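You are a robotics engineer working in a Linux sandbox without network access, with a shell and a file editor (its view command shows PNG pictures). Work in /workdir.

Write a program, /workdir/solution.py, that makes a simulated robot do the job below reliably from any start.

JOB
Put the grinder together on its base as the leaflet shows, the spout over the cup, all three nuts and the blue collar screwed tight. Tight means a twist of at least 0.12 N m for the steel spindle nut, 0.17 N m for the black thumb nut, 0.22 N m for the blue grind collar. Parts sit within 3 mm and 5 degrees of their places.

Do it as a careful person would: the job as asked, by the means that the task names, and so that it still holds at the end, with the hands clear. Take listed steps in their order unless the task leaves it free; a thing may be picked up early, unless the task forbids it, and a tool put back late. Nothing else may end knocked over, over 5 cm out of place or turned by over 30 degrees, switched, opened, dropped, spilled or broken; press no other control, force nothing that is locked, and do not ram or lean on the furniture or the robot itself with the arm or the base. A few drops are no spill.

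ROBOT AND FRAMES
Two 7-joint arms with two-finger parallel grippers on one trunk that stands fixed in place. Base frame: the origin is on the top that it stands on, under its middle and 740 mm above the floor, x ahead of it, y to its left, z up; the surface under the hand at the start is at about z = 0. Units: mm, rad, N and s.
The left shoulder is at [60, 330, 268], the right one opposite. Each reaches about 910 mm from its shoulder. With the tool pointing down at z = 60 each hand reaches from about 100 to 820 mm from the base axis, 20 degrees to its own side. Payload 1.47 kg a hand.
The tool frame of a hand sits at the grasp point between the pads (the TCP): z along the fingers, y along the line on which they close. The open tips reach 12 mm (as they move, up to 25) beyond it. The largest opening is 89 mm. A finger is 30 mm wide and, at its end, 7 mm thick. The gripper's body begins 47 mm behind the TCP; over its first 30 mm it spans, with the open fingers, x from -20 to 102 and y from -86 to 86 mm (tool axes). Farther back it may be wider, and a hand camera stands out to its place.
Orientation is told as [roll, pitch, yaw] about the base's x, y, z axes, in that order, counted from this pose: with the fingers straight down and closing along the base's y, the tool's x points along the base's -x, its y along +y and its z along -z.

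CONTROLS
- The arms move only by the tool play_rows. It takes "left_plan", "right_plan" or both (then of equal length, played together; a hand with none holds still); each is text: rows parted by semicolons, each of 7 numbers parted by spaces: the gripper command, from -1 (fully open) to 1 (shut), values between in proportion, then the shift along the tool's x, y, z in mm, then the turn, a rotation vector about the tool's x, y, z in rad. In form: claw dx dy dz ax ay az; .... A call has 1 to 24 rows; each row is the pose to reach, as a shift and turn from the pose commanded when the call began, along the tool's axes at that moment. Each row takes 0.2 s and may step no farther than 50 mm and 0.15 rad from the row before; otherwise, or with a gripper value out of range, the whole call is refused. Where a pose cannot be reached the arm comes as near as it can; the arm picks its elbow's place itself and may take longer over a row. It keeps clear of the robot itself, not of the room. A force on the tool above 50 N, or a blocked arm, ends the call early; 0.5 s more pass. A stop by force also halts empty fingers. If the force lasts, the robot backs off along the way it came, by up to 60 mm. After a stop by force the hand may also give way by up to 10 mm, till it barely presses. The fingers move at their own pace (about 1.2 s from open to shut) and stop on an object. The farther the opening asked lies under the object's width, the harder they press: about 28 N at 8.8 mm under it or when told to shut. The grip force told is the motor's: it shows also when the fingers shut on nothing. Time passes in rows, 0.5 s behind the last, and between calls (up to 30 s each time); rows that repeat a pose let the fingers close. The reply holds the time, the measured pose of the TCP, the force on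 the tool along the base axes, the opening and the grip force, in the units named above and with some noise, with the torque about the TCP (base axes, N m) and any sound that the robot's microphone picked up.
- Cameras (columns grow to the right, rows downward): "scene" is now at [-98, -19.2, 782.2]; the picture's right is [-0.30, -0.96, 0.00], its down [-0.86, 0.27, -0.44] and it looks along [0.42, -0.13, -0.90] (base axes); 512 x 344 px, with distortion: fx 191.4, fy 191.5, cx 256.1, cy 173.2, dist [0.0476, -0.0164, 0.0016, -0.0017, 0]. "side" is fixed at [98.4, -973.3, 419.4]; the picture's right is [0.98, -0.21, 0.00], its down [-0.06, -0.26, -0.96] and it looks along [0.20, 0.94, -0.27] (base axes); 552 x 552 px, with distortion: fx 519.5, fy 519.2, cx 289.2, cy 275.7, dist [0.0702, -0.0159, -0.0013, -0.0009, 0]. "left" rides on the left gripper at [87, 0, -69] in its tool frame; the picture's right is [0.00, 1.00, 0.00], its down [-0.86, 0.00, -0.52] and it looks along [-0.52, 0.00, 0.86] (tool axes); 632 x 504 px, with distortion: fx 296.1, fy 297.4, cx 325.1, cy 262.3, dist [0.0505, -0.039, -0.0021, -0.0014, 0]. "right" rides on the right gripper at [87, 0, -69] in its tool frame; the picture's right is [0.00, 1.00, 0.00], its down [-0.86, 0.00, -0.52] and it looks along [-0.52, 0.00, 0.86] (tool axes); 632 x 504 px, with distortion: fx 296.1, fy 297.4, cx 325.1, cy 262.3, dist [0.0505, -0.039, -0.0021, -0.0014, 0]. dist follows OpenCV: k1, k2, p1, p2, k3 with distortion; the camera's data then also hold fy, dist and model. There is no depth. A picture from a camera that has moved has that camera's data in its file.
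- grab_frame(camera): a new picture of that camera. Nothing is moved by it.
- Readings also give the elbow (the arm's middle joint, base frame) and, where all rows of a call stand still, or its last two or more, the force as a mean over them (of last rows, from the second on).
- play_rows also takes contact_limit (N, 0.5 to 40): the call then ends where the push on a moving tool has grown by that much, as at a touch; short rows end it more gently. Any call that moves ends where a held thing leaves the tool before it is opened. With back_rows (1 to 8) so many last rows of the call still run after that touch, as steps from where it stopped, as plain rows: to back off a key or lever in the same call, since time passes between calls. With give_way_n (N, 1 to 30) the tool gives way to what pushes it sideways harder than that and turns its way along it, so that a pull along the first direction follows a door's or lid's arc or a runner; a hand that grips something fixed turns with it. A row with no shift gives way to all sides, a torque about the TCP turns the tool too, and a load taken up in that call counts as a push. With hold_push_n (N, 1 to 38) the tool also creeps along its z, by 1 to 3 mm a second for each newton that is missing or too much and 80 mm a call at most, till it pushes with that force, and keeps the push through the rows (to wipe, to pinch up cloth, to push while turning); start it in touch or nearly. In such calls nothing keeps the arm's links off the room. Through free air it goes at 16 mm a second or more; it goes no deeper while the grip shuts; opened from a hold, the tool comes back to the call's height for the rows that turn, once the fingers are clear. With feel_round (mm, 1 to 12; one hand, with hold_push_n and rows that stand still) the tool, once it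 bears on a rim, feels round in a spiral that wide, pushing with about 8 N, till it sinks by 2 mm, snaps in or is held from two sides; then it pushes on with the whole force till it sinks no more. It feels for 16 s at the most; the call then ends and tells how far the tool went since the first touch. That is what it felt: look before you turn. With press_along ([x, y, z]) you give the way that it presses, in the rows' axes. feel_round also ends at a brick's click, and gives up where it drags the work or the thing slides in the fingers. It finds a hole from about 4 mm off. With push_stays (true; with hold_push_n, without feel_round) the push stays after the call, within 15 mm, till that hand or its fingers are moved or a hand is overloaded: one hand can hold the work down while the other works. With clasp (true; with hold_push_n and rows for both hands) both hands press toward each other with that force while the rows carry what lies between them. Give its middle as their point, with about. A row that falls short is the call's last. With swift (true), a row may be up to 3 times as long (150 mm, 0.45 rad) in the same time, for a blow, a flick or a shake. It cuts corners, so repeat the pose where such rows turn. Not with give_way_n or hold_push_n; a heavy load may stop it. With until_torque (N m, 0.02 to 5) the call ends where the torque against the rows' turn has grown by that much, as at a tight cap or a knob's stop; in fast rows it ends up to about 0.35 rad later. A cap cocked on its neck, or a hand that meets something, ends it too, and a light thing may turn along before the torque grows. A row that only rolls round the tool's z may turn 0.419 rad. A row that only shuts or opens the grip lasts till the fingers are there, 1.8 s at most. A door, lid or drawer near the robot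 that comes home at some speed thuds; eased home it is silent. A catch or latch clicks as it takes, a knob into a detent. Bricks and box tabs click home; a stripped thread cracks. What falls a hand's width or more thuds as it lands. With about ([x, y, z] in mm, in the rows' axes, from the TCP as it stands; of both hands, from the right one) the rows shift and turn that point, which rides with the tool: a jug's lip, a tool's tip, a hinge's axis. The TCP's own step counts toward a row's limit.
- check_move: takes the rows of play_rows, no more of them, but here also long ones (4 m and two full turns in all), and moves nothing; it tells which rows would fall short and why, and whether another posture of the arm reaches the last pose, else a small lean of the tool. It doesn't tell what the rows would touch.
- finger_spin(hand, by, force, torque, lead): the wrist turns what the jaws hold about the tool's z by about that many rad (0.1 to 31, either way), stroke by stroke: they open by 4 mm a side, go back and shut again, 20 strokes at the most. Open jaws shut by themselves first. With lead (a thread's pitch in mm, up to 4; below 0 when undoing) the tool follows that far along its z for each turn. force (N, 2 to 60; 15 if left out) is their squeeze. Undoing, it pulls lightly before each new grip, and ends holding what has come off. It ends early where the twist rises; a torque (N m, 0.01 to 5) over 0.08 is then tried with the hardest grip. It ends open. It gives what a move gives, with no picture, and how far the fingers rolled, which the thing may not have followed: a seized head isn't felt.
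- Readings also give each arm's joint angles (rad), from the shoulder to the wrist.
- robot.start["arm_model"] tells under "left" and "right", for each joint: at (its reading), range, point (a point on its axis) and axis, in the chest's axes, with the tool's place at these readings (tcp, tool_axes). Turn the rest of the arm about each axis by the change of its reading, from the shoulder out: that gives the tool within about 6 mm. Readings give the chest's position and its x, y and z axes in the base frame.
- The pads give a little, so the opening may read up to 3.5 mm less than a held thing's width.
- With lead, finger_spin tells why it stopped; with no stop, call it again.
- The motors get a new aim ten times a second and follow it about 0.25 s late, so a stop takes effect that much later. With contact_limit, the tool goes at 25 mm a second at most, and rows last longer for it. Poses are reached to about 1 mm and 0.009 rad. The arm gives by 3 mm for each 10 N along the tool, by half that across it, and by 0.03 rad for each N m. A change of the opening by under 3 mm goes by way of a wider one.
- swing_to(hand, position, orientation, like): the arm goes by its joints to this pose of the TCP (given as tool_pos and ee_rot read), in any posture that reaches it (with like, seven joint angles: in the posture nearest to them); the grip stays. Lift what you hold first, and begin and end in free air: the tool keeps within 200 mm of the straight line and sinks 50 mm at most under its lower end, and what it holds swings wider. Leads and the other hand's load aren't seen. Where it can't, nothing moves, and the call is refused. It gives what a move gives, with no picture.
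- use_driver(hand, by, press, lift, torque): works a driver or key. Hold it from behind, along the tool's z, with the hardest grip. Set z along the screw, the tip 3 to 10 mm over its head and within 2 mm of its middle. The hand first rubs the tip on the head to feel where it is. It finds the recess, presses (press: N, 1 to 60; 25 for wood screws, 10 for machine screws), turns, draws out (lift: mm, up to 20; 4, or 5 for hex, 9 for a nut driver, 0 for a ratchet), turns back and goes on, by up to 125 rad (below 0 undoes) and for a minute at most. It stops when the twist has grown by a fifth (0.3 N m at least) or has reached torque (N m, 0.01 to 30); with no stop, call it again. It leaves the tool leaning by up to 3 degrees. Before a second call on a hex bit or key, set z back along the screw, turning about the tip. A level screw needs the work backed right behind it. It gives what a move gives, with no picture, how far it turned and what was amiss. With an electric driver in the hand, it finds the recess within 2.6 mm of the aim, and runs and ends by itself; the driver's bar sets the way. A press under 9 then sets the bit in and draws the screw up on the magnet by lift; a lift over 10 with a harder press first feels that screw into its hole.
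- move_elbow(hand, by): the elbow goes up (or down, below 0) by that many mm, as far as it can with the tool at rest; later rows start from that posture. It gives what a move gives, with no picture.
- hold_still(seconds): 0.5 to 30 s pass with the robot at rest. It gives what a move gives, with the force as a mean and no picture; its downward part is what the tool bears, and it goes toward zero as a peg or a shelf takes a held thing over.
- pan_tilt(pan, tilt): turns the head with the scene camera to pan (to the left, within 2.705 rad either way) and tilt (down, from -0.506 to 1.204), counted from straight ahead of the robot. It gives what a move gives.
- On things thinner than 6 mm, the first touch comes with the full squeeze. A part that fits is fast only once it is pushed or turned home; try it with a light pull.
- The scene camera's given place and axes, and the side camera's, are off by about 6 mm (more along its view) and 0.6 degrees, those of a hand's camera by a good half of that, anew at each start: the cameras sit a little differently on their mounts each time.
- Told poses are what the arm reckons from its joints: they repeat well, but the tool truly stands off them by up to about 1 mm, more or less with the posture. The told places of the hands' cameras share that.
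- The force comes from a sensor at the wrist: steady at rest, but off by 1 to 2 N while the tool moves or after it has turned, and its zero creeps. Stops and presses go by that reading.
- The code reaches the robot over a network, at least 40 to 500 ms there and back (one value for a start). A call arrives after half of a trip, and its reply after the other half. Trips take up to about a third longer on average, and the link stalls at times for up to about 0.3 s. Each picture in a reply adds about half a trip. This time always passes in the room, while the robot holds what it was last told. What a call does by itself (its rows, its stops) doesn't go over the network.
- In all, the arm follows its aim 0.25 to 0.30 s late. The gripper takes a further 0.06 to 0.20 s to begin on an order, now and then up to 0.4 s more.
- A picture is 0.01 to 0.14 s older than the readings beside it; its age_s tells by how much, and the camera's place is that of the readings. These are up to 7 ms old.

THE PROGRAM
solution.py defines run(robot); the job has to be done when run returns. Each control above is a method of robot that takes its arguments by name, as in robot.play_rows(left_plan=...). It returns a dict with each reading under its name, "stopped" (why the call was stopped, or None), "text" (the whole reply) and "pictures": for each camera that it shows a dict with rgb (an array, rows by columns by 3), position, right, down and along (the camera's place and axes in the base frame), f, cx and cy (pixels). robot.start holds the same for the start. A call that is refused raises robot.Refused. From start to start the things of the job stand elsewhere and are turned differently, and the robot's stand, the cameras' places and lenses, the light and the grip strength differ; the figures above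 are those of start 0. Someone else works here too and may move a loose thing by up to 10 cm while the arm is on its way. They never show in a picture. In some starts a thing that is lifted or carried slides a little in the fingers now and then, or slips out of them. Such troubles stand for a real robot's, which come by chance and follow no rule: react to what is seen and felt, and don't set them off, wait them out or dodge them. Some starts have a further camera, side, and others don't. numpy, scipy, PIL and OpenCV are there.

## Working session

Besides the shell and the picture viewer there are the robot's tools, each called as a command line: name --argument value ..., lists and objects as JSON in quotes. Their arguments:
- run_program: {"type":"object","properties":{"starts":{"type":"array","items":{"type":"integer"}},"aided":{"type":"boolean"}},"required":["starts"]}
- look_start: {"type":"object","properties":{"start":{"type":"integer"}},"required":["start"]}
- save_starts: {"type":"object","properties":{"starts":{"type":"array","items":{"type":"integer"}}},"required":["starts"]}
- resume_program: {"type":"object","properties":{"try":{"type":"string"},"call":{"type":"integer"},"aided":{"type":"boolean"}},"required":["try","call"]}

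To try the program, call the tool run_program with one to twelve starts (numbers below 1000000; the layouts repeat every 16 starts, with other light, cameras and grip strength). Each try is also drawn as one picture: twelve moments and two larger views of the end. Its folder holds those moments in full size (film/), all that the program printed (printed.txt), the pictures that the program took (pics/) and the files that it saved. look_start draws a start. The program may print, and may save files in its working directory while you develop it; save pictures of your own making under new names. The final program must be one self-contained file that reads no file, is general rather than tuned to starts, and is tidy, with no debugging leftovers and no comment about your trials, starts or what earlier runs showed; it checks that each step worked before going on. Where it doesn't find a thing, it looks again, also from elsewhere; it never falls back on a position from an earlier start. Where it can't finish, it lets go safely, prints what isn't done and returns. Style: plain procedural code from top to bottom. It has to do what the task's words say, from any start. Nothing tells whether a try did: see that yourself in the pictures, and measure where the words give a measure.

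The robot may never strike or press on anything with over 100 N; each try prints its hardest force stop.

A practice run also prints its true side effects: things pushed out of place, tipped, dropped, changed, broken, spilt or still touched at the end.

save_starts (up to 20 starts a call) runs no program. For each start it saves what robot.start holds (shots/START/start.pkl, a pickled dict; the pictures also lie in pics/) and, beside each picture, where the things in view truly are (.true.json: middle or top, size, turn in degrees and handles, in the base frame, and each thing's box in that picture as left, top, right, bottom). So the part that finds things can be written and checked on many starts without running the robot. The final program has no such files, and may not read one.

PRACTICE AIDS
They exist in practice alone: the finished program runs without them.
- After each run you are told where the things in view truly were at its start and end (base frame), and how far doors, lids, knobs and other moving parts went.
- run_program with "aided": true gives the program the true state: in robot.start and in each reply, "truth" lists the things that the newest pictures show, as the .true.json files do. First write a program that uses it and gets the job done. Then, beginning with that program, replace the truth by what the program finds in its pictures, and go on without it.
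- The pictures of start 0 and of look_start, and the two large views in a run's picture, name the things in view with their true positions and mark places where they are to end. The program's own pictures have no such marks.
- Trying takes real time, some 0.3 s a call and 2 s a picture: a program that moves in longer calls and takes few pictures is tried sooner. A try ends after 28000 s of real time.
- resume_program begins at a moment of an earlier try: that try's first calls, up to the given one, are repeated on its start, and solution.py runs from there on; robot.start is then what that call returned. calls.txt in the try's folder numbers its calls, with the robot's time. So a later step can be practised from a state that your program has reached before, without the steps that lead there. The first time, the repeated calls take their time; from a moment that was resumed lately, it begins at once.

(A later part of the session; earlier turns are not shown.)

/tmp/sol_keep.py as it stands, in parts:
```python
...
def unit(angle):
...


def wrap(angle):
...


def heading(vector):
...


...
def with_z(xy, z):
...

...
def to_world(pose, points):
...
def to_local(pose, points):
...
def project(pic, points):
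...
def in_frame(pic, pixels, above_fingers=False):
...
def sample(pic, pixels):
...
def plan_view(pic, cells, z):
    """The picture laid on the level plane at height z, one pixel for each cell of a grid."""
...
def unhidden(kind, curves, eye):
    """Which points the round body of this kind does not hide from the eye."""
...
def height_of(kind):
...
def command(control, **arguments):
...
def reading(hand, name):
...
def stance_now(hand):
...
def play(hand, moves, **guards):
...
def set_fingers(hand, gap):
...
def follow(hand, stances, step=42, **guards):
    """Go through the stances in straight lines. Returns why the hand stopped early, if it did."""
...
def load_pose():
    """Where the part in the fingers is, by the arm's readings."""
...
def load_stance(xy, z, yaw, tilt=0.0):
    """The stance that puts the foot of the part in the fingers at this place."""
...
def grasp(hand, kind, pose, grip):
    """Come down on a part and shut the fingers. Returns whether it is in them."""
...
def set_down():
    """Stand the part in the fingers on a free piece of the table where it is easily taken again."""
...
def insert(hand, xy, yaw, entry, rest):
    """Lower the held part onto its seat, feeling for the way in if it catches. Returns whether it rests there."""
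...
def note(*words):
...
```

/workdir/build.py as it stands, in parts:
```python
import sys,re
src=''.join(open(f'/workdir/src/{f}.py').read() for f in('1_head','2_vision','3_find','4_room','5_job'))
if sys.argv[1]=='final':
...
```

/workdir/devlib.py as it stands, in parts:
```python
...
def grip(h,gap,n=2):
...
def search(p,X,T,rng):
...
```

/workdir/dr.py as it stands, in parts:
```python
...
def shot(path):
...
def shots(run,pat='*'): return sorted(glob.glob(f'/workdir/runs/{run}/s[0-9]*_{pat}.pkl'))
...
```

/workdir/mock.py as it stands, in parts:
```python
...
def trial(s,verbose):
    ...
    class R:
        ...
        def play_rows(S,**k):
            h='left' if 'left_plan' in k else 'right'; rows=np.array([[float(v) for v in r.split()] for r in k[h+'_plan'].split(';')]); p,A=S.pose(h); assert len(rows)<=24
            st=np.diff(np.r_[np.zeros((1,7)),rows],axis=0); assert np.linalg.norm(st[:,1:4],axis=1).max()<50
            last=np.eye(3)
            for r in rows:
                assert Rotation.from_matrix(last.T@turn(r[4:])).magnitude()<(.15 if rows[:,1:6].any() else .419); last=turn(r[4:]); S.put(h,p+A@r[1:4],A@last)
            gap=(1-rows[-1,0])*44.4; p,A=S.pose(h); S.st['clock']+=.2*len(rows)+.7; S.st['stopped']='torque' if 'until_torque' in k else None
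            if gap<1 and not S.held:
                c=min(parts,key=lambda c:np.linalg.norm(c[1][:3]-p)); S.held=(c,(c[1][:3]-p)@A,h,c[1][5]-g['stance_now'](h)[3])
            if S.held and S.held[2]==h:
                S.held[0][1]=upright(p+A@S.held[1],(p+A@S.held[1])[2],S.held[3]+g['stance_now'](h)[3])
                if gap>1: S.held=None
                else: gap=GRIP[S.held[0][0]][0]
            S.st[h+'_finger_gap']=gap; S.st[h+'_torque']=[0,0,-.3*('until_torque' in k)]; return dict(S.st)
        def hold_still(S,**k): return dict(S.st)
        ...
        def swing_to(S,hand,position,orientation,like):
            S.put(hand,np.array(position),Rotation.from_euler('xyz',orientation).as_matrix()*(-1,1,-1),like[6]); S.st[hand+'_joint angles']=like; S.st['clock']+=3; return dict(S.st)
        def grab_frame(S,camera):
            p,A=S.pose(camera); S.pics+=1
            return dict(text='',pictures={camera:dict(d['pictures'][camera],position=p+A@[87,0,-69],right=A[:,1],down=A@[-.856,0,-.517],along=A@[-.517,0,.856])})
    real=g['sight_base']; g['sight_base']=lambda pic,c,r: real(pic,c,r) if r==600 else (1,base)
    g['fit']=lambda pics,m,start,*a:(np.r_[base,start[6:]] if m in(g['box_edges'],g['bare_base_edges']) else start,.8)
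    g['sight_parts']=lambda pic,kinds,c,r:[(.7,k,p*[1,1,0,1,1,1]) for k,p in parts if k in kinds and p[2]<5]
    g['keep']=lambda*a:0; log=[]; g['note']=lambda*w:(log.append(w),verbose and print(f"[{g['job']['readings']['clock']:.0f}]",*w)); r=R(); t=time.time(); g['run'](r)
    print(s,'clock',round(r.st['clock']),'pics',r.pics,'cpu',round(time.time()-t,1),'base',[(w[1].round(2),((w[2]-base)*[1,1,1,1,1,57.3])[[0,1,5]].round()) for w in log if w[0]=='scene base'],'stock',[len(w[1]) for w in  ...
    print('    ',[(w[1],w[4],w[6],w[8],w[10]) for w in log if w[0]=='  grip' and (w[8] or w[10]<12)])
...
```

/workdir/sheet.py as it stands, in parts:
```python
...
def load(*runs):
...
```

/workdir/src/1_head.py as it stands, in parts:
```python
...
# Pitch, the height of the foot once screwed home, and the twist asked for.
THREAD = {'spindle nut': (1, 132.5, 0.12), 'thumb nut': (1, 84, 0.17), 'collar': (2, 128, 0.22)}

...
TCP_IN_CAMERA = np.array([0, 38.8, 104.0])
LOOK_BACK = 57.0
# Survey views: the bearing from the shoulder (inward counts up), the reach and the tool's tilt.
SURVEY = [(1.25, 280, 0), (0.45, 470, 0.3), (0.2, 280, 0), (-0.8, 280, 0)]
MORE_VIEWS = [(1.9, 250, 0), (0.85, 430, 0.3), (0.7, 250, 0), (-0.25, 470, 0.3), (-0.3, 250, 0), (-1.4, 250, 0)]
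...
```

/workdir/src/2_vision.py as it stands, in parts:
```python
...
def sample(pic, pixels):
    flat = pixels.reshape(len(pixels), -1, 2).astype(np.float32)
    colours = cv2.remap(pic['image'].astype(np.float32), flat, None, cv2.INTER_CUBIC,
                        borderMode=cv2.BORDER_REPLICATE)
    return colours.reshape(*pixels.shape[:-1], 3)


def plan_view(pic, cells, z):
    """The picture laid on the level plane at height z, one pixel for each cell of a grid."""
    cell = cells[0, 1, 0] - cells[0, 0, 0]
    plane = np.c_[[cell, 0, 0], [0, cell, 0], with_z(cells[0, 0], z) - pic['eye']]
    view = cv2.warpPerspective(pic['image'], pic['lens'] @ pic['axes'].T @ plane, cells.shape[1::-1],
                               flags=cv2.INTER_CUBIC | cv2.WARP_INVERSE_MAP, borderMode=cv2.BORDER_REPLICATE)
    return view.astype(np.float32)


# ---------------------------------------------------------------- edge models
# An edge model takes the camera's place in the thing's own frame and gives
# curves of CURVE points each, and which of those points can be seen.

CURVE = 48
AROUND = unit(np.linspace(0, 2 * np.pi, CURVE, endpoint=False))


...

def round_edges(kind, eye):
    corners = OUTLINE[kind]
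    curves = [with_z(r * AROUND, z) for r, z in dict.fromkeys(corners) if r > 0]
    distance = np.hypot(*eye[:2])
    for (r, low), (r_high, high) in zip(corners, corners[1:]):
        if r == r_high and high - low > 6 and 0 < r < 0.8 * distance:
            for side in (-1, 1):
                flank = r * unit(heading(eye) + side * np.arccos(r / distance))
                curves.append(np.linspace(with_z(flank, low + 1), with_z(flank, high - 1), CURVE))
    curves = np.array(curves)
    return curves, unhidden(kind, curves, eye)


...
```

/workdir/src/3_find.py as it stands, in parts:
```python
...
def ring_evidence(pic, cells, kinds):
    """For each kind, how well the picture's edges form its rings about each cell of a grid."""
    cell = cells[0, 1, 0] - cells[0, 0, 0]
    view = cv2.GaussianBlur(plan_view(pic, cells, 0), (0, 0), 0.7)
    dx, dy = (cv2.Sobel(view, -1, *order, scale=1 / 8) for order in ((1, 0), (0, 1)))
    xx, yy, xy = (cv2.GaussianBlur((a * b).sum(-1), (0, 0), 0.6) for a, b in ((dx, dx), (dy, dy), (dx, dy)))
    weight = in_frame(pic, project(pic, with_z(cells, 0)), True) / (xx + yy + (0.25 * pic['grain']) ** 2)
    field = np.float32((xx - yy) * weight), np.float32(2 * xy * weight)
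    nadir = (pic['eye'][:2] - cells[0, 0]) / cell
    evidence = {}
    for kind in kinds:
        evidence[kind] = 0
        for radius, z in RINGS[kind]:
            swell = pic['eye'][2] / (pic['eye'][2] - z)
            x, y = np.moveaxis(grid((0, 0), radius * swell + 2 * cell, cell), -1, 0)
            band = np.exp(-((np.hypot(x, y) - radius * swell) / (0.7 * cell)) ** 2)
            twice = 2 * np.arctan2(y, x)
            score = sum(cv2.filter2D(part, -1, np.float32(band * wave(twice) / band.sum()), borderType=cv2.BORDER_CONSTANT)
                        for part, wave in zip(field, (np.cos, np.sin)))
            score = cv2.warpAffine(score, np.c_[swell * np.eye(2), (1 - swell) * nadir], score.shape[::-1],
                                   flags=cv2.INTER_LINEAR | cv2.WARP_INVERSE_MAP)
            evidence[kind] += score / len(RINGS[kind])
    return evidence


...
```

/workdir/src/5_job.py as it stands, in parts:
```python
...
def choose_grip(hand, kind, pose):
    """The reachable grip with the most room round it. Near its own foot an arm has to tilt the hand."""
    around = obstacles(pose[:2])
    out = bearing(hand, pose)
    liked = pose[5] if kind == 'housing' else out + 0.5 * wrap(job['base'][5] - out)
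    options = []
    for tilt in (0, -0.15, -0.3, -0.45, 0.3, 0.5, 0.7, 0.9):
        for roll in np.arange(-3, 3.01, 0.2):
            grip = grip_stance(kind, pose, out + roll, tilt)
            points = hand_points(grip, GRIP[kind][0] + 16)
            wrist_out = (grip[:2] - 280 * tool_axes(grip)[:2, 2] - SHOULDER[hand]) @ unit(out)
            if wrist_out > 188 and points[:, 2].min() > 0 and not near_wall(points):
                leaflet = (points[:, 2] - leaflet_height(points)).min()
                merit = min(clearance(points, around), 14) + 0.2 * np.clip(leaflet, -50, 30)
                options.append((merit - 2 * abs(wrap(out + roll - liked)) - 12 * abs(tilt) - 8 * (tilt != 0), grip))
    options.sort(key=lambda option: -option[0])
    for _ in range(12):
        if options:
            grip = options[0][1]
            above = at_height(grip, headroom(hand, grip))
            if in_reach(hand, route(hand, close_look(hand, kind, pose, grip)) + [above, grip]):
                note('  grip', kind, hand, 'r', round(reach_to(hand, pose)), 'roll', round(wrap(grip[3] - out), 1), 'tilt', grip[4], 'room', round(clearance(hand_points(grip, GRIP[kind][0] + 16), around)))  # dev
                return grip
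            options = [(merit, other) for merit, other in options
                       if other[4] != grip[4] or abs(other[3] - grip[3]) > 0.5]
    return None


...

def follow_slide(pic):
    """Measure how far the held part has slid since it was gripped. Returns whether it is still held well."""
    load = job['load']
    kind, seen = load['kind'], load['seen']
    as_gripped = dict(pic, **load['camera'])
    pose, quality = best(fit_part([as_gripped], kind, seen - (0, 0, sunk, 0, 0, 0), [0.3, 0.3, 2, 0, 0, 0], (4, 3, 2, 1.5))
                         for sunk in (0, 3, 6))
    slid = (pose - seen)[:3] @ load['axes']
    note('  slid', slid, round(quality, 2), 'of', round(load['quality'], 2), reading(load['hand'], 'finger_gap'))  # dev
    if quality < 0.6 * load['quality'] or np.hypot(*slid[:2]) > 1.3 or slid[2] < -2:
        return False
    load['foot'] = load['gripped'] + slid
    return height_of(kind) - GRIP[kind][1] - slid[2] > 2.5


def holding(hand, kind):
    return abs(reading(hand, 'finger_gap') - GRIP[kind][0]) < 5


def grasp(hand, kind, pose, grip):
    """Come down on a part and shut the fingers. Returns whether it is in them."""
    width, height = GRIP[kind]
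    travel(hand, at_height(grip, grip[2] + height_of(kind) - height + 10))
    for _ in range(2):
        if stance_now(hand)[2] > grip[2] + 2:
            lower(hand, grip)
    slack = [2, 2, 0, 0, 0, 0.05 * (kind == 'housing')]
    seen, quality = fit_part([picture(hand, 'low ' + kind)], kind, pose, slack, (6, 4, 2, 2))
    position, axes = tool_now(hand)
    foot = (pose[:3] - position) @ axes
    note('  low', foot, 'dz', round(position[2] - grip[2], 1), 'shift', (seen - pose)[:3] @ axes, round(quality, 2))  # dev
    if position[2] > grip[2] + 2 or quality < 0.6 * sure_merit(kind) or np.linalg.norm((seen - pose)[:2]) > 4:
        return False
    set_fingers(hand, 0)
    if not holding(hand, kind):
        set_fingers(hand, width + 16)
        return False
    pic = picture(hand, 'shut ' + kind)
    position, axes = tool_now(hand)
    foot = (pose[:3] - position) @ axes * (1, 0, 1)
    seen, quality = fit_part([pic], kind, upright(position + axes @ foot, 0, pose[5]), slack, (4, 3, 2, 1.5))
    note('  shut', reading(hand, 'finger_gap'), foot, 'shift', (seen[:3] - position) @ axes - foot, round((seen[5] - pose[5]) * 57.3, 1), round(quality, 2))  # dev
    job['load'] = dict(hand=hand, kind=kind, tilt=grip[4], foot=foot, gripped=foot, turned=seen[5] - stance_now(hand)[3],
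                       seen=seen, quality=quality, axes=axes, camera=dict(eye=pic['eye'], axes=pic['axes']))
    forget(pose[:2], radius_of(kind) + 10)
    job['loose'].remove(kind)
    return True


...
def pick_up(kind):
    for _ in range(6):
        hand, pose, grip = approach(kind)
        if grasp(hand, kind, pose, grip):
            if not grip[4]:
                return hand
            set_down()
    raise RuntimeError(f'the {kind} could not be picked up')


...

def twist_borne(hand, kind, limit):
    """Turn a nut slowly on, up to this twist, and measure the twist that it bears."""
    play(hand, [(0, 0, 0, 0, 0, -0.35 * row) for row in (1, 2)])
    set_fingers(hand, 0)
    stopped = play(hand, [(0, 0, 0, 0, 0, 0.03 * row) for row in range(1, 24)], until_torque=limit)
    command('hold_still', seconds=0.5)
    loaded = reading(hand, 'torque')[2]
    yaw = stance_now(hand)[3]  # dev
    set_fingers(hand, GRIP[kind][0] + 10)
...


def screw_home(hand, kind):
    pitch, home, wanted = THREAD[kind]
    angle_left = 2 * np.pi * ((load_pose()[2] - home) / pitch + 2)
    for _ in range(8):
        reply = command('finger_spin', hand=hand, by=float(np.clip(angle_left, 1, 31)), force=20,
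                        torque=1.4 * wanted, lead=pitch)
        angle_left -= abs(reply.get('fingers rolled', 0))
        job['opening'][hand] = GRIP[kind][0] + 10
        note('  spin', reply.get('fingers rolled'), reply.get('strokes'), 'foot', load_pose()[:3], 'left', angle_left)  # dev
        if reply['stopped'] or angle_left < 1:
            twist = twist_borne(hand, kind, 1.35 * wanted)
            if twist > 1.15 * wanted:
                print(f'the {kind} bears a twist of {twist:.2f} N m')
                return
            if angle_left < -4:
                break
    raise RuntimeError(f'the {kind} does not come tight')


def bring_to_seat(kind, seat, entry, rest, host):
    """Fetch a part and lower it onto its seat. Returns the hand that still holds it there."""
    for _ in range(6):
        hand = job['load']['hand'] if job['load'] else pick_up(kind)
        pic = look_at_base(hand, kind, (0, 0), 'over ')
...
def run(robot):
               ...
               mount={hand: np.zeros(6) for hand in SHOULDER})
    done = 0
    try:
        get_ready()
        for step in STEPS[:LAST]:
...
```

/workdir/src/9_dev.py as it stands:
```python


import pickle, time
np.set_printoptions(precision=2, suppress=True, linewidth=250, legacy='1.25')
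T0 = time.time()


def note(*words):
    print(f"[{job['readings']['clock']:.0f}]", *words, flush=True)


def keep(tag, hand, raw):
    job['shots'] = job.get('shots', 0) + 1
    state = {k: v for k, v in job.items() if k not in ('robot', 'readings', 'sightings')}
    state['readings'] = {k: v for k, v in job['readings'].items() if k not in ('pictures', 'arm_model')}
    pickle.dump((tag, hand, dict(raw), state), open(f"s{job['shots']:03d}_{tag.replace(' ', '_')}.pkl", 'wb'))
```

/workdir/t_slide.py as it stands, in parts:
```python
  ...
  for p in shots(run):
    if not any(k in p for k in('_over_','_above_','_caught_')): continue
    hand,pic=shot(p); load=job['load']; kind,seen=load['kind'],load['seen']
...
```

```bash
cd /workdir && cat > t_slide2.py <<'E'
from dr import *
import sys
def edge_field(view, grain):
    view = cv2.GaussianBlur(view, (0, 0), 0.7)
    dx, dy = (cv2.Sobel(view, -1, *order, scale=1 / 8) for order in ((1, 0), (0, 1)))
    xx, yy, xy = (cv2.GaussianBlur((a * b).sum(-1), (0, 0), 0.6) for a, b in ((dx, dx), (dy, dy), (dx, dy)))
    return np.dstack([xx-yy,2*xy,0*xy])/(xx+yy+(0.25*grain)**2)[...,None]
def skin(kind):
    c=np.array(OUTLINE[kind]+OUTLINE[kind][:1],float)
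    pts=np.concatenate([np.linspace(a,b,int(np.linalg.norm(b-a)/.7)+1,endpoint=False) for a,b in zip(c,c[1:])])
    return np.array([with_z(r*unit(np.linspace(0,2*np.pi,96,endpoint=False)),z) for r,z in pts if r>1])
for run in sys.argv[1:]:
  for p in shots(run):
    if '_shut_' in p: h,ref=shot(p); ref=dict(ref,image=edge_field(ref['image'].astype('float32'),ref['grain']))
    if not any(k in p for k in('_over_','_above_','_caught_')): continue
    hand,pic=shot(p); load=job['load']; kind,seen=load['kind'],load['seen']
    ag=dict(ref,image=edge_field(pic['image'].astype('float32'),pic['grain']))
    P=skin(kind); P=P[unhidden(kind,P,to_local(seen,ref['eye']))]; P=to_world(seen,P)[None]
    a=sample(ref,project(ref,P)).ravel(); S=np.arange(-2,12,.25); prof=[]
    for s in S:
        b=sample(ag,project(ag,P-(0,0,s))).ravel(); prof.append(a@b/np.sqrt((a@a)*(b@b)))
    prof=np.array(prof); k=prof.argmax()
    print(run[4:],os.path.basename(p)[:22].ljust(22),'slide %5.2f  %.2f  next %.2f'%(S[k],prof[k],prof[abs(S-S[k])>2].max()),' '.join('%2d'%(100*q) for q in prof[::4]))
E
python3 t_slide2.py 014_start1 014_start2 014_start3 014_start5 014_start6
```

```text
start1 s022_over_cup.pkl      slide  0.00  0.73  next 0.64 63 70 73 70 64 59 55 52 49 47 45 42 38 34
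start1 s023_above_cup.pkl     slide -0.25  0.72  next 0.64 65 69 71 68 63 59 55 52 50 49 47 45 42 38
start1 s028_over_bush.pkl     slide  0.25  0.68  next 0.42 42 57 67 64 48 28 19 18 19 19 15  7  1 -2
start1 s029_above_bush.pkl    slide  0.00  0.68  next 0.41 42 57 67 61 46 28 18 13 11 12 11  9  9 10
start1 s030_caught_bush.pkl   slide  0.00  0.51  next 0.25 30 45 50 43 29 13  4  0 -1 -1 -2 -4 -7 -7
start1 s031_caught_bush.pkl   slide  0.00  0.51  next 0.25 31 44 50 43 28 13  4  1  0  0 -1 -2 -6 -5
start1 s039_over_sweeper.pkl  slide  0.00  0.73  next 0.48 48 63 72 64 51 41 35 32 29 25 21 19 17 14
start1 s040_above_sweeper.pkl slide  0.00  0.71  next 0.48 47 61 71 64 51 40 33 29 26 22 19 17 14 10
start1 s041_caught_sweeper.pk slide  0.25  0.59  next 0.37 36 49 58 53 41 32 26 22 19 16 15 15 14 13
start1 s042_caught_sweeper.pk slide  0.25  0.60  next 0.42 42 51 59 55 44 37 34 34 32 27 22 18 15 12
start1 s047_over_cone.pkl     slide  0.00  0.78  next 0.36 39 62 77 61 39 29 25 20 13  8  5  5  6  5
start1 s048_above_cone.pkl    slide  0.00  0.76  next 0.36 38 61 76 59 38 29 25 21 16 10  6  7  8  7
start1 s056_over_worm.pkl     slide  0.00  0.76  next 0.35 40 63 75 63 40 21 10  5  5 10 14 15 16 15
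start1 s057_above_worm.pkl    slide  0.00  0.74  next 0.29 38 61 73 59 34 14  4  1  1  3  3  3  4  5
start1 s065_over_spindle_nut. slide  0.00  0.80  next 0.32 37 63 80 65 37 20 15 17 22 24 24 22 21 15
start1 s066_above_spindle_nut slide  0.00  0.81  next 0.28 40 65 80 64 34 15  7  7 13 17 16 16 16 14
start2 s021_over_cup.pkl      slide  0.00  0.64  next 0.55 55 61 63 61 56 52 49 46 43 40 37 35 32 30
start2 s022_above_cup.pkl     slide  0.00  0.64  next 0.55 56 61 64 61 56 51 48 46 44 41 38 36 34 32
start2 s023_caught_cup.pkl    slide -0.25  0.63  next 0.57 57 61 63 60 56 52 48 45 43 41 40 37 34 33
start2 s028_over_bush.pkl     slide  0.00  0.65  next 0.37 39 56 64 55 34 21 19 24 32 37 33 24 21 22
start2 s032_over_bush.pkl     slide  0.00  0.64  next 0.48 46 59 64 60 50 40 39 43 45 45 42 39 37 34
start2 s036_over_bush.pkl     slide  0.25  0.62  next 0.44 44 55 62 58 48 38 36 36 40 43 43 42 40 37
start2 s040_over_bush.pkl     slide  2.25  0.69  next 0.49 27 32 46 59 68 65 53 43 44 47 48 49 47 40
start2 s041_above_bush.pkl    slide  2.25  0.75  next 0.50 32 36 49 66 75 69 53 38 31 28 27 29 29 23
start2 s046_over_sweeper.pkl  slide  0.75  0.66  next 0.42 31 44 59 64 54 41 32 25 20 15 11  8  7  7
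start2 s047_above_sweeper.pkl slide  0.75  0.65  next 0.41 30 44 60 64 53 40 31 25 20 15 10  7  6  5
start2 s052_over_cone.pkl     slide  0.00  0.71  next 0.27 33 56 70 51 30 19 13  9  5  3  3  3  2  0
start2 s053_above_cone.pkl    slide  0.00  0.71  next 0.31 32 56 71 53 33 23 17 13  9  6  6  5  3  0
start2 s058_over_worm.pkl     slide  0.00  0.69  next 0.28 35 55 68 55 32 17 10  9 11 13 18 21 22 21
start2 s059_above_worm.pkl    slide  0.00  0.73  next 0.33 38 60 73 59 37 21  9  3  0  1  2  3  5  4
start2 s064_over_spindle_nut. slide  0.00  0.58  next 0.27 31 49 57 44 20  4 -2  0  9 17 23 26 27 25
start2 s065_above_spindle_nut slide  0.00  0.64  next 0.25 30 52 63 51 30 14  7  6  9 12 14 17 21 22
start3 s022_over_cup.pkl      slide  0.00  0.67  next 0.58 60 65 66 63 58 54 51 47 45 43 40 38 34 31
start3 s023_above_cup.pkl     slide -0.25  0.68  next 0.61 62 66 67 65 61 57 54 51 49 47 45 42 39 37
start3 s024_caught_cup.pkl    slide -0.50  0.68  next 0.61 63 67 67 64 59 55 52 49 48 46 44 42 38 36
start3 s032_over_bush.pkl     slide  0.00  0.66  next 0.40 46 59 66 59 44 30 29 33 37 36 31 22 14 10
start3 s033_above_bush.pkl    slide -0.25  0.70  next 0.36 46 63 69 55 35 21 18 22 29 31 26 18 11  8
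start3 s038_over_sweeper.pkl  slide  0.00  0.69  next 0.41 44 60 68 59 44 34 28 25 23 21 17 13  8  5
start3 s039_above_sweeper.pkl slide  0.00  0.67  next 0.41 43 59 67 58 44 33 26 21 19 18 16 11  7  5
start3 s040_caught_sweeper.pk slide  0.00  0.53  next 0.27 31 45 53 43 30 20 14 11  8  7  6  4  1  0
start3 s045_over_cone.pkl     slide  0.00  0.74  next 0.35 38 60 74 57 38 28 24 20 13  6  4  5  5  5
start3 s046_above_cone.pkl    slide  0.00  0.74  next 0.32 38 60 74 56 35 25 21 17 10  2 -3 -3 -3 -4
start3 s051_over_worm.pkl     slide -0.25  0.73  next 0.33 45 66 71 55 32 17  8  5  3  4  7 10 12 14
start3 s052_above_worm.pkl    slide -0.25  0.68  next 0.32 45 63 66 52 32 20 15 12  6  3  3  3  4  5
start3 s053_caught_worm.pkl   slide -0.25  0.57  next 0.21 29 51 56 41 21  7  0 -3 -3  0  4  8  8  5
start3 s058_over_spindle_nut. slide  0.00  0.60  next 0.15 29 50 60 43 19  4  0  4  8  9 11 13 14 13
start3 s059_above_spindle_nut slide  0.00  0.61  next 0.15 26 50 61 45 19  5  1  5  7  6  5  7  8  8
start3 s064_over_housing.pkl  slide  0.00  0.60  next 0.50 47 54 59 55 50 47 43 40 39 39 39 37 36 34
start3 s065_above_housing.pkl slide  0.00  0.64  next 0.53 51 58 64 59 53 49 46 42 39 37 36 35 34 32
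start3 s066_caught_housing.pk slide -0.25  0.50  next 0.46 48 49 49 47 46 45 44 42 40 37 35 33 32 32
start3 s067_caught_housing.pk slide -0.25  0.60  next 0.51 51 57 59 55 50 47 43 41 40 39 38 37 35 34
start3 s072_over_thumb_nut.pk slide -0.25  0.70  next 0.30 44 62 69 52 29 15 10 10 11  9  6  6 10 15
start3 s073_above_thumb_nut.p slide -0.25  0.72  next 0.33 45 65 71 56 33 19 14 11 10 11 14 19 23 23
start5 s022_over_cup.pkl      slide  0.00  0.70  next 0.60 58 65 69 66 60 56 52 49 48 46 44 41 38 35
start5 s023_above_cup.pkl     slide -0.25  0.67  next 0.59 60 64 66 63 59 54 50 48 47 47 45 43 40 37
start5 s028_over_bush.pkl     slide  0.00  0.73  next 0.38 47 64 72 60 37 23 18 22 31 37 34 24 18 16
start5 s032_over_bush.pkl     slide  0.00  0.74  next 0.36 44 62 74 64 41 26 23 25 30 33 32 26 21 20
start5 s033_above_bush.pkl    slide  0.00  0.72  next 0.28 40 61 72 57 32 17 12 15 21 25 22 14  8  6
start5 s034_caught_bush.pkl   slide  0.00  0.53  next 0.22 26 43 53 43 25 14  8  5  7 13 16 16 12  7
start5 s042_over_sweeper.pkl  slide  0.00  0.70  next 0.46 40 58 69 62 49 37 29 23 18 13 10  8  7  8
start5 s043_above_sweeper.pkl slide  0.25  0.70  next 0.43 40 58 70 63 49 37 30 23 18 12  9  8  7  7
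start5 s048_over_cone.pkl     slide  0.00  0.80  next 0.28 37 62 80 57 32 20 18 13  6  2  2  2  1  0
start5 s049_above_cone.pkl    slide  0.00  0.79  next 0.30 37 61 79 58 33 23 20 14  5  1  2  3  3  2
start5 s050_caught_cone.pkl   slide  0.00  0.77  next 0.31 35 57 76 59 34 23 20 15  7  2  1  2  3  2
start6 s025_over_cup.pkl      slide  0.00  0.60  next 0.50 50 56 59 55 51 47 44 41 40 40 38 35 31 29
start6 s026_above_cup.pkl     slide  0.00  0.62  next 0.52 52 58 61 59 53 49 45 43 44 44 43 41 39 37
start6 s027_caught_cup.pkl    slide  0.00  0.62  next 0.53 55 59 61 58 54 50 47 45 44 43 42 40 38 35
start6 s035_over_bush.pkl     slide -0.25  0.76  next 0.49 55 71 76 64 48 34 31 36 40 41 42 34 23 15
start6 s044_over_bush.pkl     slide -0.25  0.71  next 0.54 59 68 70 63 53 44 40 39 38 37 34 28 23 19
start6 s045_above_bush.pkl    slide -0.25  0.73  next 0.47 57 68 72 63 47 31 23 20 21 21 19 12  4 -2
start6 s046_caught_bush.pkl   slide -0.25  0.77  next 0.53 60 72 76 68 53 36 26 22 24 27 28 24 16  8
start6 s047_caught_bush.pkl   slide -0.25  0.61  next 0.34 44 56 60 51 34 19 13 15 18 19 11  2 -4 -5
```

```bash
cd /workdir && python3 - <<'E'
import re
def sub(path, old, new):
    s=open(path).read(); assert s.count(old)==1,(path,old[:60],s.count(old)); open(path,'w').write(s.replace(old,new))
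def subfn(path,name,new):
    s=open(path).read(); m=re.search(rf'^def {name}\(.*?(?=^\n\n(?:def |# ---)|\Z)',s,re.S|re.M); assert m,name
    open(path,'w').write(s[:m.start()]+new.strip('\n')+'\n'+s[m.end():])
open('ed.py','w').write('''import re
def sub(path, old, new):
    path='/workdir/src/'+path+'.py'
    s=open(path).read(); assert s.count(old)==1,(path,old[:60],s.count(old)); open(path,'w').write(s.replace(old,new))
def subfn(path,name,new):
    path='/workdir/src/'+path+'.py'
    s=open(path).read(); m=re.search(rf'^def {name}\\(.*?(?=^\\n\\n(?:def |# ---)|\\Z)',s,re.S|re.M); assert m,name
    open(path,'w').write(s[:m.start()]+new.strip('\\n')+'\\n'+s[m.end():])
''')
E
cp -r src src_bak_0330 && python3 - <<'E'
import sys; sys.path.insert(0,'/workdir')
from ed import *
sub('2_vision','''    return view.astype(np.float32)
''','''    return view.astype(np.float32)


def edge_field(view, grain):
    """Which way the edges run at each pixel, whichever side is darker: cosine and sine of twice their normal's angle."""
    view = cv2.GaussianBlur(np.float32(view), (0, 0), 0.7)
    dx, dy = (cv2.Sobel(view, -1, *order, scale=1 / 8) for order in ((1, 0), (0, 1)))
    xx, yy, xy = (cv2.GaussianBlur((a * b).sum(-1), (0, 0), 0.6) for a, b in ((dx, dx), (dy, dy), (dx, dy)))
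    return np.dstack([xx - yy, 2 * xy]) / np.float32(xx + yy + (0.25 * grain) ** 2)[..., None]
''')
sub('2_vision',"return colours.reshape(*pixels.shape[:-1], 3)","return colours.reshape(*pixels.shape[:-1], -1)")
sub('2_vision','''def round_edges(kind, eye):''','''def skin(kind, eye):
    """Points spread over those faces of a part that the eye sees."""
    corners = np.array(OUTLINE[kind] + OUTLINE[kind][:1], float)
    section = np.concatenate([np.linspace(start, end, int(np.linalg.norm(end - start) / 0.7) + 1)
                              for start, end in zip(corners, corners[1:])])
    points = np.array([with_z(r * AROUND, z) for r, z in section if r > 1])
    return points[unhidden(kind, points, eye)]


def round_edges(kind, eye):''')
sub('3_find','''    view = cv2.GaussianBlur(plan_view(pic, cells, 0), (0, 0), 0.7)
    dx, dy = (cv2.Sobel(view, -1, *order, scale=1 / 8) for order in ((1, 0), (0, 1)))
    xx, yy, xy = (cv2.GaussianBlur((a * b).sum(-1), (0, 0), 0.6) for a, b in ((dx, dx), (dy, dy), (dx, dy)))
    weight = in_frame(pic, project(pic, with_z(cells, 0)), True) / (xx + yy + (0.25 * pic['grain']) ** 2)
    field = np.float32((xx - yy) * weight), np.float32(2 * xy * weight)
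''','''    framed = in_frame(pic, project(pic, with_z(cells, 0)), True)
    field = cv2.split(edge_field(plan_view(pic, cells, 0), pic['grain']) * framed[..., None])
''')
subfn('5_job','follow_slide','''
def pattern(pic, pixels):
    """The fine run of the edges at each set of pixels, as unit vectors that can be compared."""
    field = edge_field(pic['image'], pic['grain'])
    values = sample(dict(image=field - cv2.GaussianBlur(field, (0, 0), 5)), pixels).reshape(len(pixels), -1)
    return values / np.linalg.norm(values, axis=1, keepdims=True)


def follow_slide(pic):
    """Measure how far the held part has slid since it was gripped. Returns whether it is still held well."""
    load = job['load']
    likeness = pattern(pic, load['pixels']) @ load['pattern']
    slide = SLIDES[likeness.argmax()]
    note('  slid', slide, round(likeness.max(), 2), 'next', round(likeness[abs(SLIDES - slide) > 2].max(), 2), reading(load['hand'], 'finger_gap'))  # dev
    if likeness.max() < 0.22:
        return False
    load['foot'] = load['gripped'] + slide * load['down']
    return height_of(load['kind']) - GRIP[load['kind']][1] - slide > 2.5
''')
sub('1_head',"LOOK_BACK = 57.0\n","LOOK_BACK = 57.0\nSLIDES = np.arange(-8, 88) / 4\n")
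sub('5_job',"return abs(reading(hand, 'finger_gap') - GRIP[kind][0]) < 5","return -8 < reading(hand, 'finger_gap') - GRIP[kind][0] < 5")
sub('5_job','''    job['load'] = dict(hand=hand, kind=kind, tilt=grip[4], foot=foot, gripped=foot, turned=seen[5] - stance_now(hand)[3],
                       seen=seen, quality=quality, axes=axes, camera=dict(eye=pic['eye'], axes=pic['axes']))
''','''    pixels = project(pic, to_world(seen, skin(kind, to_local(seen, pic['eye']))) - SLIDES[:, None, None] * (0, 0, 1))
    job['load'] = dict(hand=hand, kind=kind, tilt=grip[4], foot=foot, gripped=foot, turned=seen[5] - stance_now(hand)[3],
                       down=-axes[2], pixels=np.float32(pixels), pattern=pattern(pic, pixels[SLIDES == 0])[0])
''')
sub('5_job',"if wrist_out > 188 and","if wrist_out > 212 and")
sub('5_job','''                options.append((merit - 2 * abs(wrap(out + roll - liked)) - 12 * abs(tilt) - 8 * (tilt != 0), grip))
''','''                merit -= sum(8 + 20 * (abs(wrap(failed[3] - grip[3])) < 0.5) for failed in job['failed grips']
                             if failed[4] == tilt and np.linalg.norm((failed - grip)[:2]) < 40)
                options.append((merit - 2 * abs(wrap(out + roll - liked)) - 12 * abs(tilt) - 8 * (tilt != 0), grip))
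''')
sub('5_job','''        if grasp(hand, kind, pose, grip):
            if not grip[4]:
                return hand
            set_down()
''','''        if not grasp(hand, kind, pose, grip):
            job['failed grips'].append(grip)
        elif grip[4]:
            set_down()
        else:
            return hand
''')
sub('5_job',"    done = 0\n","    job['failed grips'] = []\n    done = 0\n")
subfn('5_job','twist_borne','''
def twist_borne(hand, kind, enough):
    """Turn a nut on in small steps with the hardest grip. Returns the highest twist felt, stopping at enough."""
    zero, twist = reading(hand, 'torque')[2], 0.0
    set_fingers(hand, 0)
    felt = []  # dev
    for _ in range(18):
        play(hand, 2 * [(0, 0, 0, 0, 0, 0.9 / GRIP[kind][0])])
        twist = max(twist, reading(hand, 'torque')[2] - zero)
        felt.append(round(reading(hand, 'torque')[2] - zero, 2))  # dev
        if twist >= enough:
            break
    set_fingers(hand, GRIP[kind][0] + 10)
    note('  twist', felt, 'zero', zero, reading(hand, 'torque')[2])  # dev
    return twist
''')
subfn('5_job','screw_home','''
def screw_home(hand, kind):
    pitch, home, wanted = THREAD[kind]
    start, rolled = load_pose(), 0.0
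    needed = 2 * np.pi * (start[2] - home) / pitch
    for _ in range(8):
        reply = command('finger_spin', hand=hand, by=float(np.clip(needed + 8 - rolled, 6, 31)), force=20,
                        torque=1.4 * wanted, lead=pitch)
        rolled += abs(reply.get('fingers rolled', 0))
        job['opening'][hand] = GRIP[kind][0] + 10
        note('  spin', reply.get('fingers rolled'), reply.get('strokes'), 'foot', load_pose()[:3] - start[:3], 'left', needed - rolled, stance_now(hand)[4], reading(hand, 'joint angles'))  # dev
        roll = -INWARD[hand] * reading(hand, 'joint angles')[6]
        follow(hand, [load_stance(start[:2], np.interp(rolled, (0, needed), (start[2], home)),
                                  stance_now(hand)[3] + max(-1.8 - roll, 0))])
        if reply['stopped']:
            twist = twist_borne(hand, kind, 1.2 * wanted)
            if twist >= 1.2 * wanted:
                print(f'the {kind} bears a twist of {twist:.2f} N m')
                return
        if rolled > needed + 25:
            break
    raise RuntimeError(f'the {kind} does not come tight')
''')
sub('1_head',"'spindle nut': (1, 132.5, 0.12), 'thumb nut': (1, 84, 0.17)","'spindle nut': (1, 132.3, 0.12), 'thumb nut': (1, 85.3, 0.17)")
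sub('9_dev',"    state['readings']","    if state['load']: state['load'] = {k: v for k, v in state['load'].items() if k not in ('pixels', 'pattern')}\n    state['readings']")
E
sed -i "s/S.st\[h+'_torque'\]=\[0,0,-.3\*('until_torque' in k)\]/S.st[h+'_torque']=[0,0,.3*(gap>1 and rows[-1,0]==1)]/" mock.py
sed -i "s/    g\['keep'\]=lambda\*a:0;/    g['pattern']=lambda pic,px:np.ones((len(px),1))*(1-abs(g['SLIDES'][:len(px),None])*(len(px)>1)*.01); g['keep']=lambda*a:0;/" mock.py
python3 build.py 15 && python3 mock.py 0 0 2 3 14; rm -f replies.txt
```

```text
1280 lines
the spindle nut bears a twist of 0.30 N m
the thumb nut bears a twist of 0.30 N m
the thumb nut bears a twist of 0.30 N m
the collar bears a twist of 0.30 N m
the grinder is put together
0 clock 481 pics 123 cpu 6.4 base [(0.58, array([13., -2.,  0.]))] stock [15]
     [('cone', 196, 0.6, -0.15, 16), ('thumb nut', 175, -0.6, -0.3, 19), ('hopper', 167, 0.0, -0.3, 87), ('guard', 182, 0.4, -0.15, 89), ('lid', 155, -0.6, -0.3, 59)]
the spindle nut bears a twist of 0.30 N m
the thumb nut bears a twist of 0.30 N m
the thumb nut bears a twist of 0.30 N m
the collar bears a twist of 0.30 N m
the grinder is put together
2 clock 438 pics 123 cpu 5.6 base [(0.55, array([-2.,  6.,  0.]))] stock [14]
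     [('bush', 198, -0.4, -0.15, 15), ('sweeper', 199, 0.6, -0.15, 22), ('lid', 151, 0.2, -0.3, 62)]
the spindle nut bears a twist of 0.30 N m
the thumb nut bears a twist of 0.30 N m
the thumb nut bears a twist of 0.30 N m
the collar bears a twist of 0.30 N m
the grinder is put together
3 clock 444 pics 120 cpu 5.5 base [(0.62, array([-2.,  1.,  0.]))] stock [15]
     [('bush', 105, 0.0, -0.45, 9), ('ring', 180, 0.4, -0.15, 23), ('seal', 125, 0.2, -0.45, 18), ('guard', 210, -0.2, -0.15, 85)]
the spindle nut bears a twist of 0.30 N m
the thumb nut bears a twist of 0.30 N m
the thumb nut bears a twist of 0.30 N m
the collar bears a twist of 0.30 N m
the grinder is put together
14 clock 482 pics 127 cpu 5.8 base [(0.63, array([-17.,  -4.,  -1.]))] stock [14]
     [('bush', 73, 3.0, 0.9, 5), ('worm', 103, -0.2, -0.45, 15), ('spindle nut', 186, -0.6, -0.15, 46)]
```

```bash
cd /workdir && cat > t_slide2.py <<'E'
from dr import *
import sys
for run in sys.argv[1:]:
  for p in shots(run):
    if '_shut_' in p: h,ref=shot(p)
    if not any(k in p for k in('_over_','_above_','_caught_')): continue
    hand,pic=shot(p); load=job['load']; kind,seen=load['kind'],load['seen']; t=time.time()
    pixels = project(ref, to_world(seen, skin(kind, to_local(seen, ref['eye']))) - SLIDES[:, None, None] * (0, 0, 1))
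    prof=pattern(pic,pixels)@pattern(ref,pixels[SLIDES==0])[0]; k=prof.argmax(); S=SLIDES
    print(run[4:],os.path.basename(p)[:22].ljust(22),'slide %5.2f  %.2f  next %.2f'%(S[k],prof[k],prof[abs(S-S[k])>2].max()),pixels.shape[1],round(time.time()-t,2))
E
python3 t_slide2.py 014_start2 014_start3 | awk 'NR%2==1'
```

```text
start2 s021_over_cup.pkl      slide -0.50  0.27  next 0.14 3871 0.1
start2 s023_caught_cup.pkl    slide -0.25  0.18  next 0.09 3871 0.09
start2 s032_over_bush.pkl     slide -0.25  0.41  next 0.22 994 0.07
start2 s040_over_bush.pkl     slide  2.25  0.50  next 0.24 990 0.07
start2 s046_over_sweeper.pkl  slide  0.75  0.51  next 0.17 1884 0.08
start2 s052_over_cone.pkl     slide  0.00  0.62  next 0.03 1518 0.08
start2 s058_over_worm.pkl     slide  0.00  0.59  next 0.20 1149 0.07
start2 s064_over_spindle_nut. slide  0.00  0.53  next 0.17 1258 0.08
start3 s022_over_cup.pkl      slide  0.00  0.26  next 0.09 3974 0.1
start3 s024_caught_cup.pkl    slide -0.25  0.22  next 0.09 3974 0.09
start3 s033_above_bush.pkl    slide -0.25  0.57  next 0.19 996 0.07
start3 s039_above_sweeper.pkl slide  0.00  0.54  next 0.15 1884 0.07
start3 s045_over_cone.pkl     slide  0.00  0.62  next 0.10 1521 0.07
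start3 s051_over_worm.pkl     slide -0.25  0.60  next 0.14 1169 0.07
start3 s053_caught_worm.pkl   slide -0.25  0.50  next 0.07 1169 0.07
start3 s059_above_spindle_nut slide  0.00  0.59  next 0.15 1248 0.08
start3 s065_above_housing.pkl slide  0.00  0.30  next 0.08 3662 0.09
start3 s067_caught_housing.pk slide -0.25  0.28  next 0.12 3662 0.09
start3 s073_above_thumb_nut.p slide  0.00  0.65  next 0.14 1451 0.07
```

```bash
cd /workdir && python3 - <<'E'
from ed import *
subfn('2_vision','skin','''
def skin(kind, eye):
    """Points along and beside those rims of a part that the eye sees."""
    corners = np.array(OUTLINE[kind], float)
    section = [corner + step * unit(heading(neighbour - corner)) for shift in (-1, 1) for step in (0.3, 1, 1.7)
               for corner, neighbour in zip(corners, np.roll(corners, shift, 0))]
    points = np.array([with_z(r * unit(np.arange(0, 2 * np.pi, 0.7 / r)), z) for r, z in section if r > 2], object)
    points = np.concatenate(points)
    return points[unhidden(kind, points, eye)]
''')
sub('2_vision','''    points = np.array([with_z(r * unit(np.arange(0, 2 * np.pi, 0.7 / r)), z) for r, z in section if r > 2], object)
    points = np.concatenate(points)
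''','''    points = np.concatenate([with_z(r * unit(np.arange(0, 2 * np.pi, 1 / r)), z) for r, z in section if r > 2])
''')
E
python3 t_slide2.py 014_start2 014_start3 | awk 'NR%2==1'
```

```text
start2 s021_over_cup.pkl      slide -0.25  0.57  next 0.19 1974 0.08
start2 s023_caught_cup.pkl    slide -0.25  0.53  next 0.14 1974 0.07
start2 s032_over_bush.pkl     slide  0.50  0.50  next 0.28 617 0.07
start2 s040_over_bush.pkl     slide  2.50  0.56  next 0.30 617 0.07
start2 s046_over_sweeper.pkl  slide  0.75  0.53  next 0.20 1647 0.08
start2 s052_over_cone.pkl     slide  0.00  0.60  next 0.04 688 0.07
start2 s058_over_worm.pkl     slide  0.00  0.62  next 0.19 585 0.07
start2 s064_over_spindle_nut. slide -0.50  0.43  next 0.16 549 0.07
start3 s022_over_cup.pkl      slide -0.25  0.62  next 0.17 2027 0.07
start3 s024_caught_cup.pkl    slide -0.25  0.58  next 0.08 2027 0.07
start3 s033_above_bush.pkl    slide -0.25  0.61  next 0.21 613 0.06
start3 s039_above_sweeper.pkl slide  0.00  0.49  next 0.14 1652 0.07
start3 s045_over_cone.pkl     slide -0.25  0.60  next 0.10 688 0.06
start3 s051_over_worm.pkl     slide -0.25  0.54  next 0.18 590 0.06
start3 s053_caught_worm.pkl   slide -0.50  0.54  next 0.10 590 0.06
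start3 s059_above_spindle_nut slide  0.00  0.54  next 0.15 549 0.06
start3 s065_above_housing.pkl slide  0.00  0.48  next 0.12 2130 0.06
start3 s067_caught_housing.pk slide -0.25  0.49  next 0.10 2130 0.07
start3 s073_above_thumb_nut.p slide  0.00  0.67  next 0.15 628 0.06
```

```bash
cd /workdir && python3 build.py 15
```

```text
1280 lines
```

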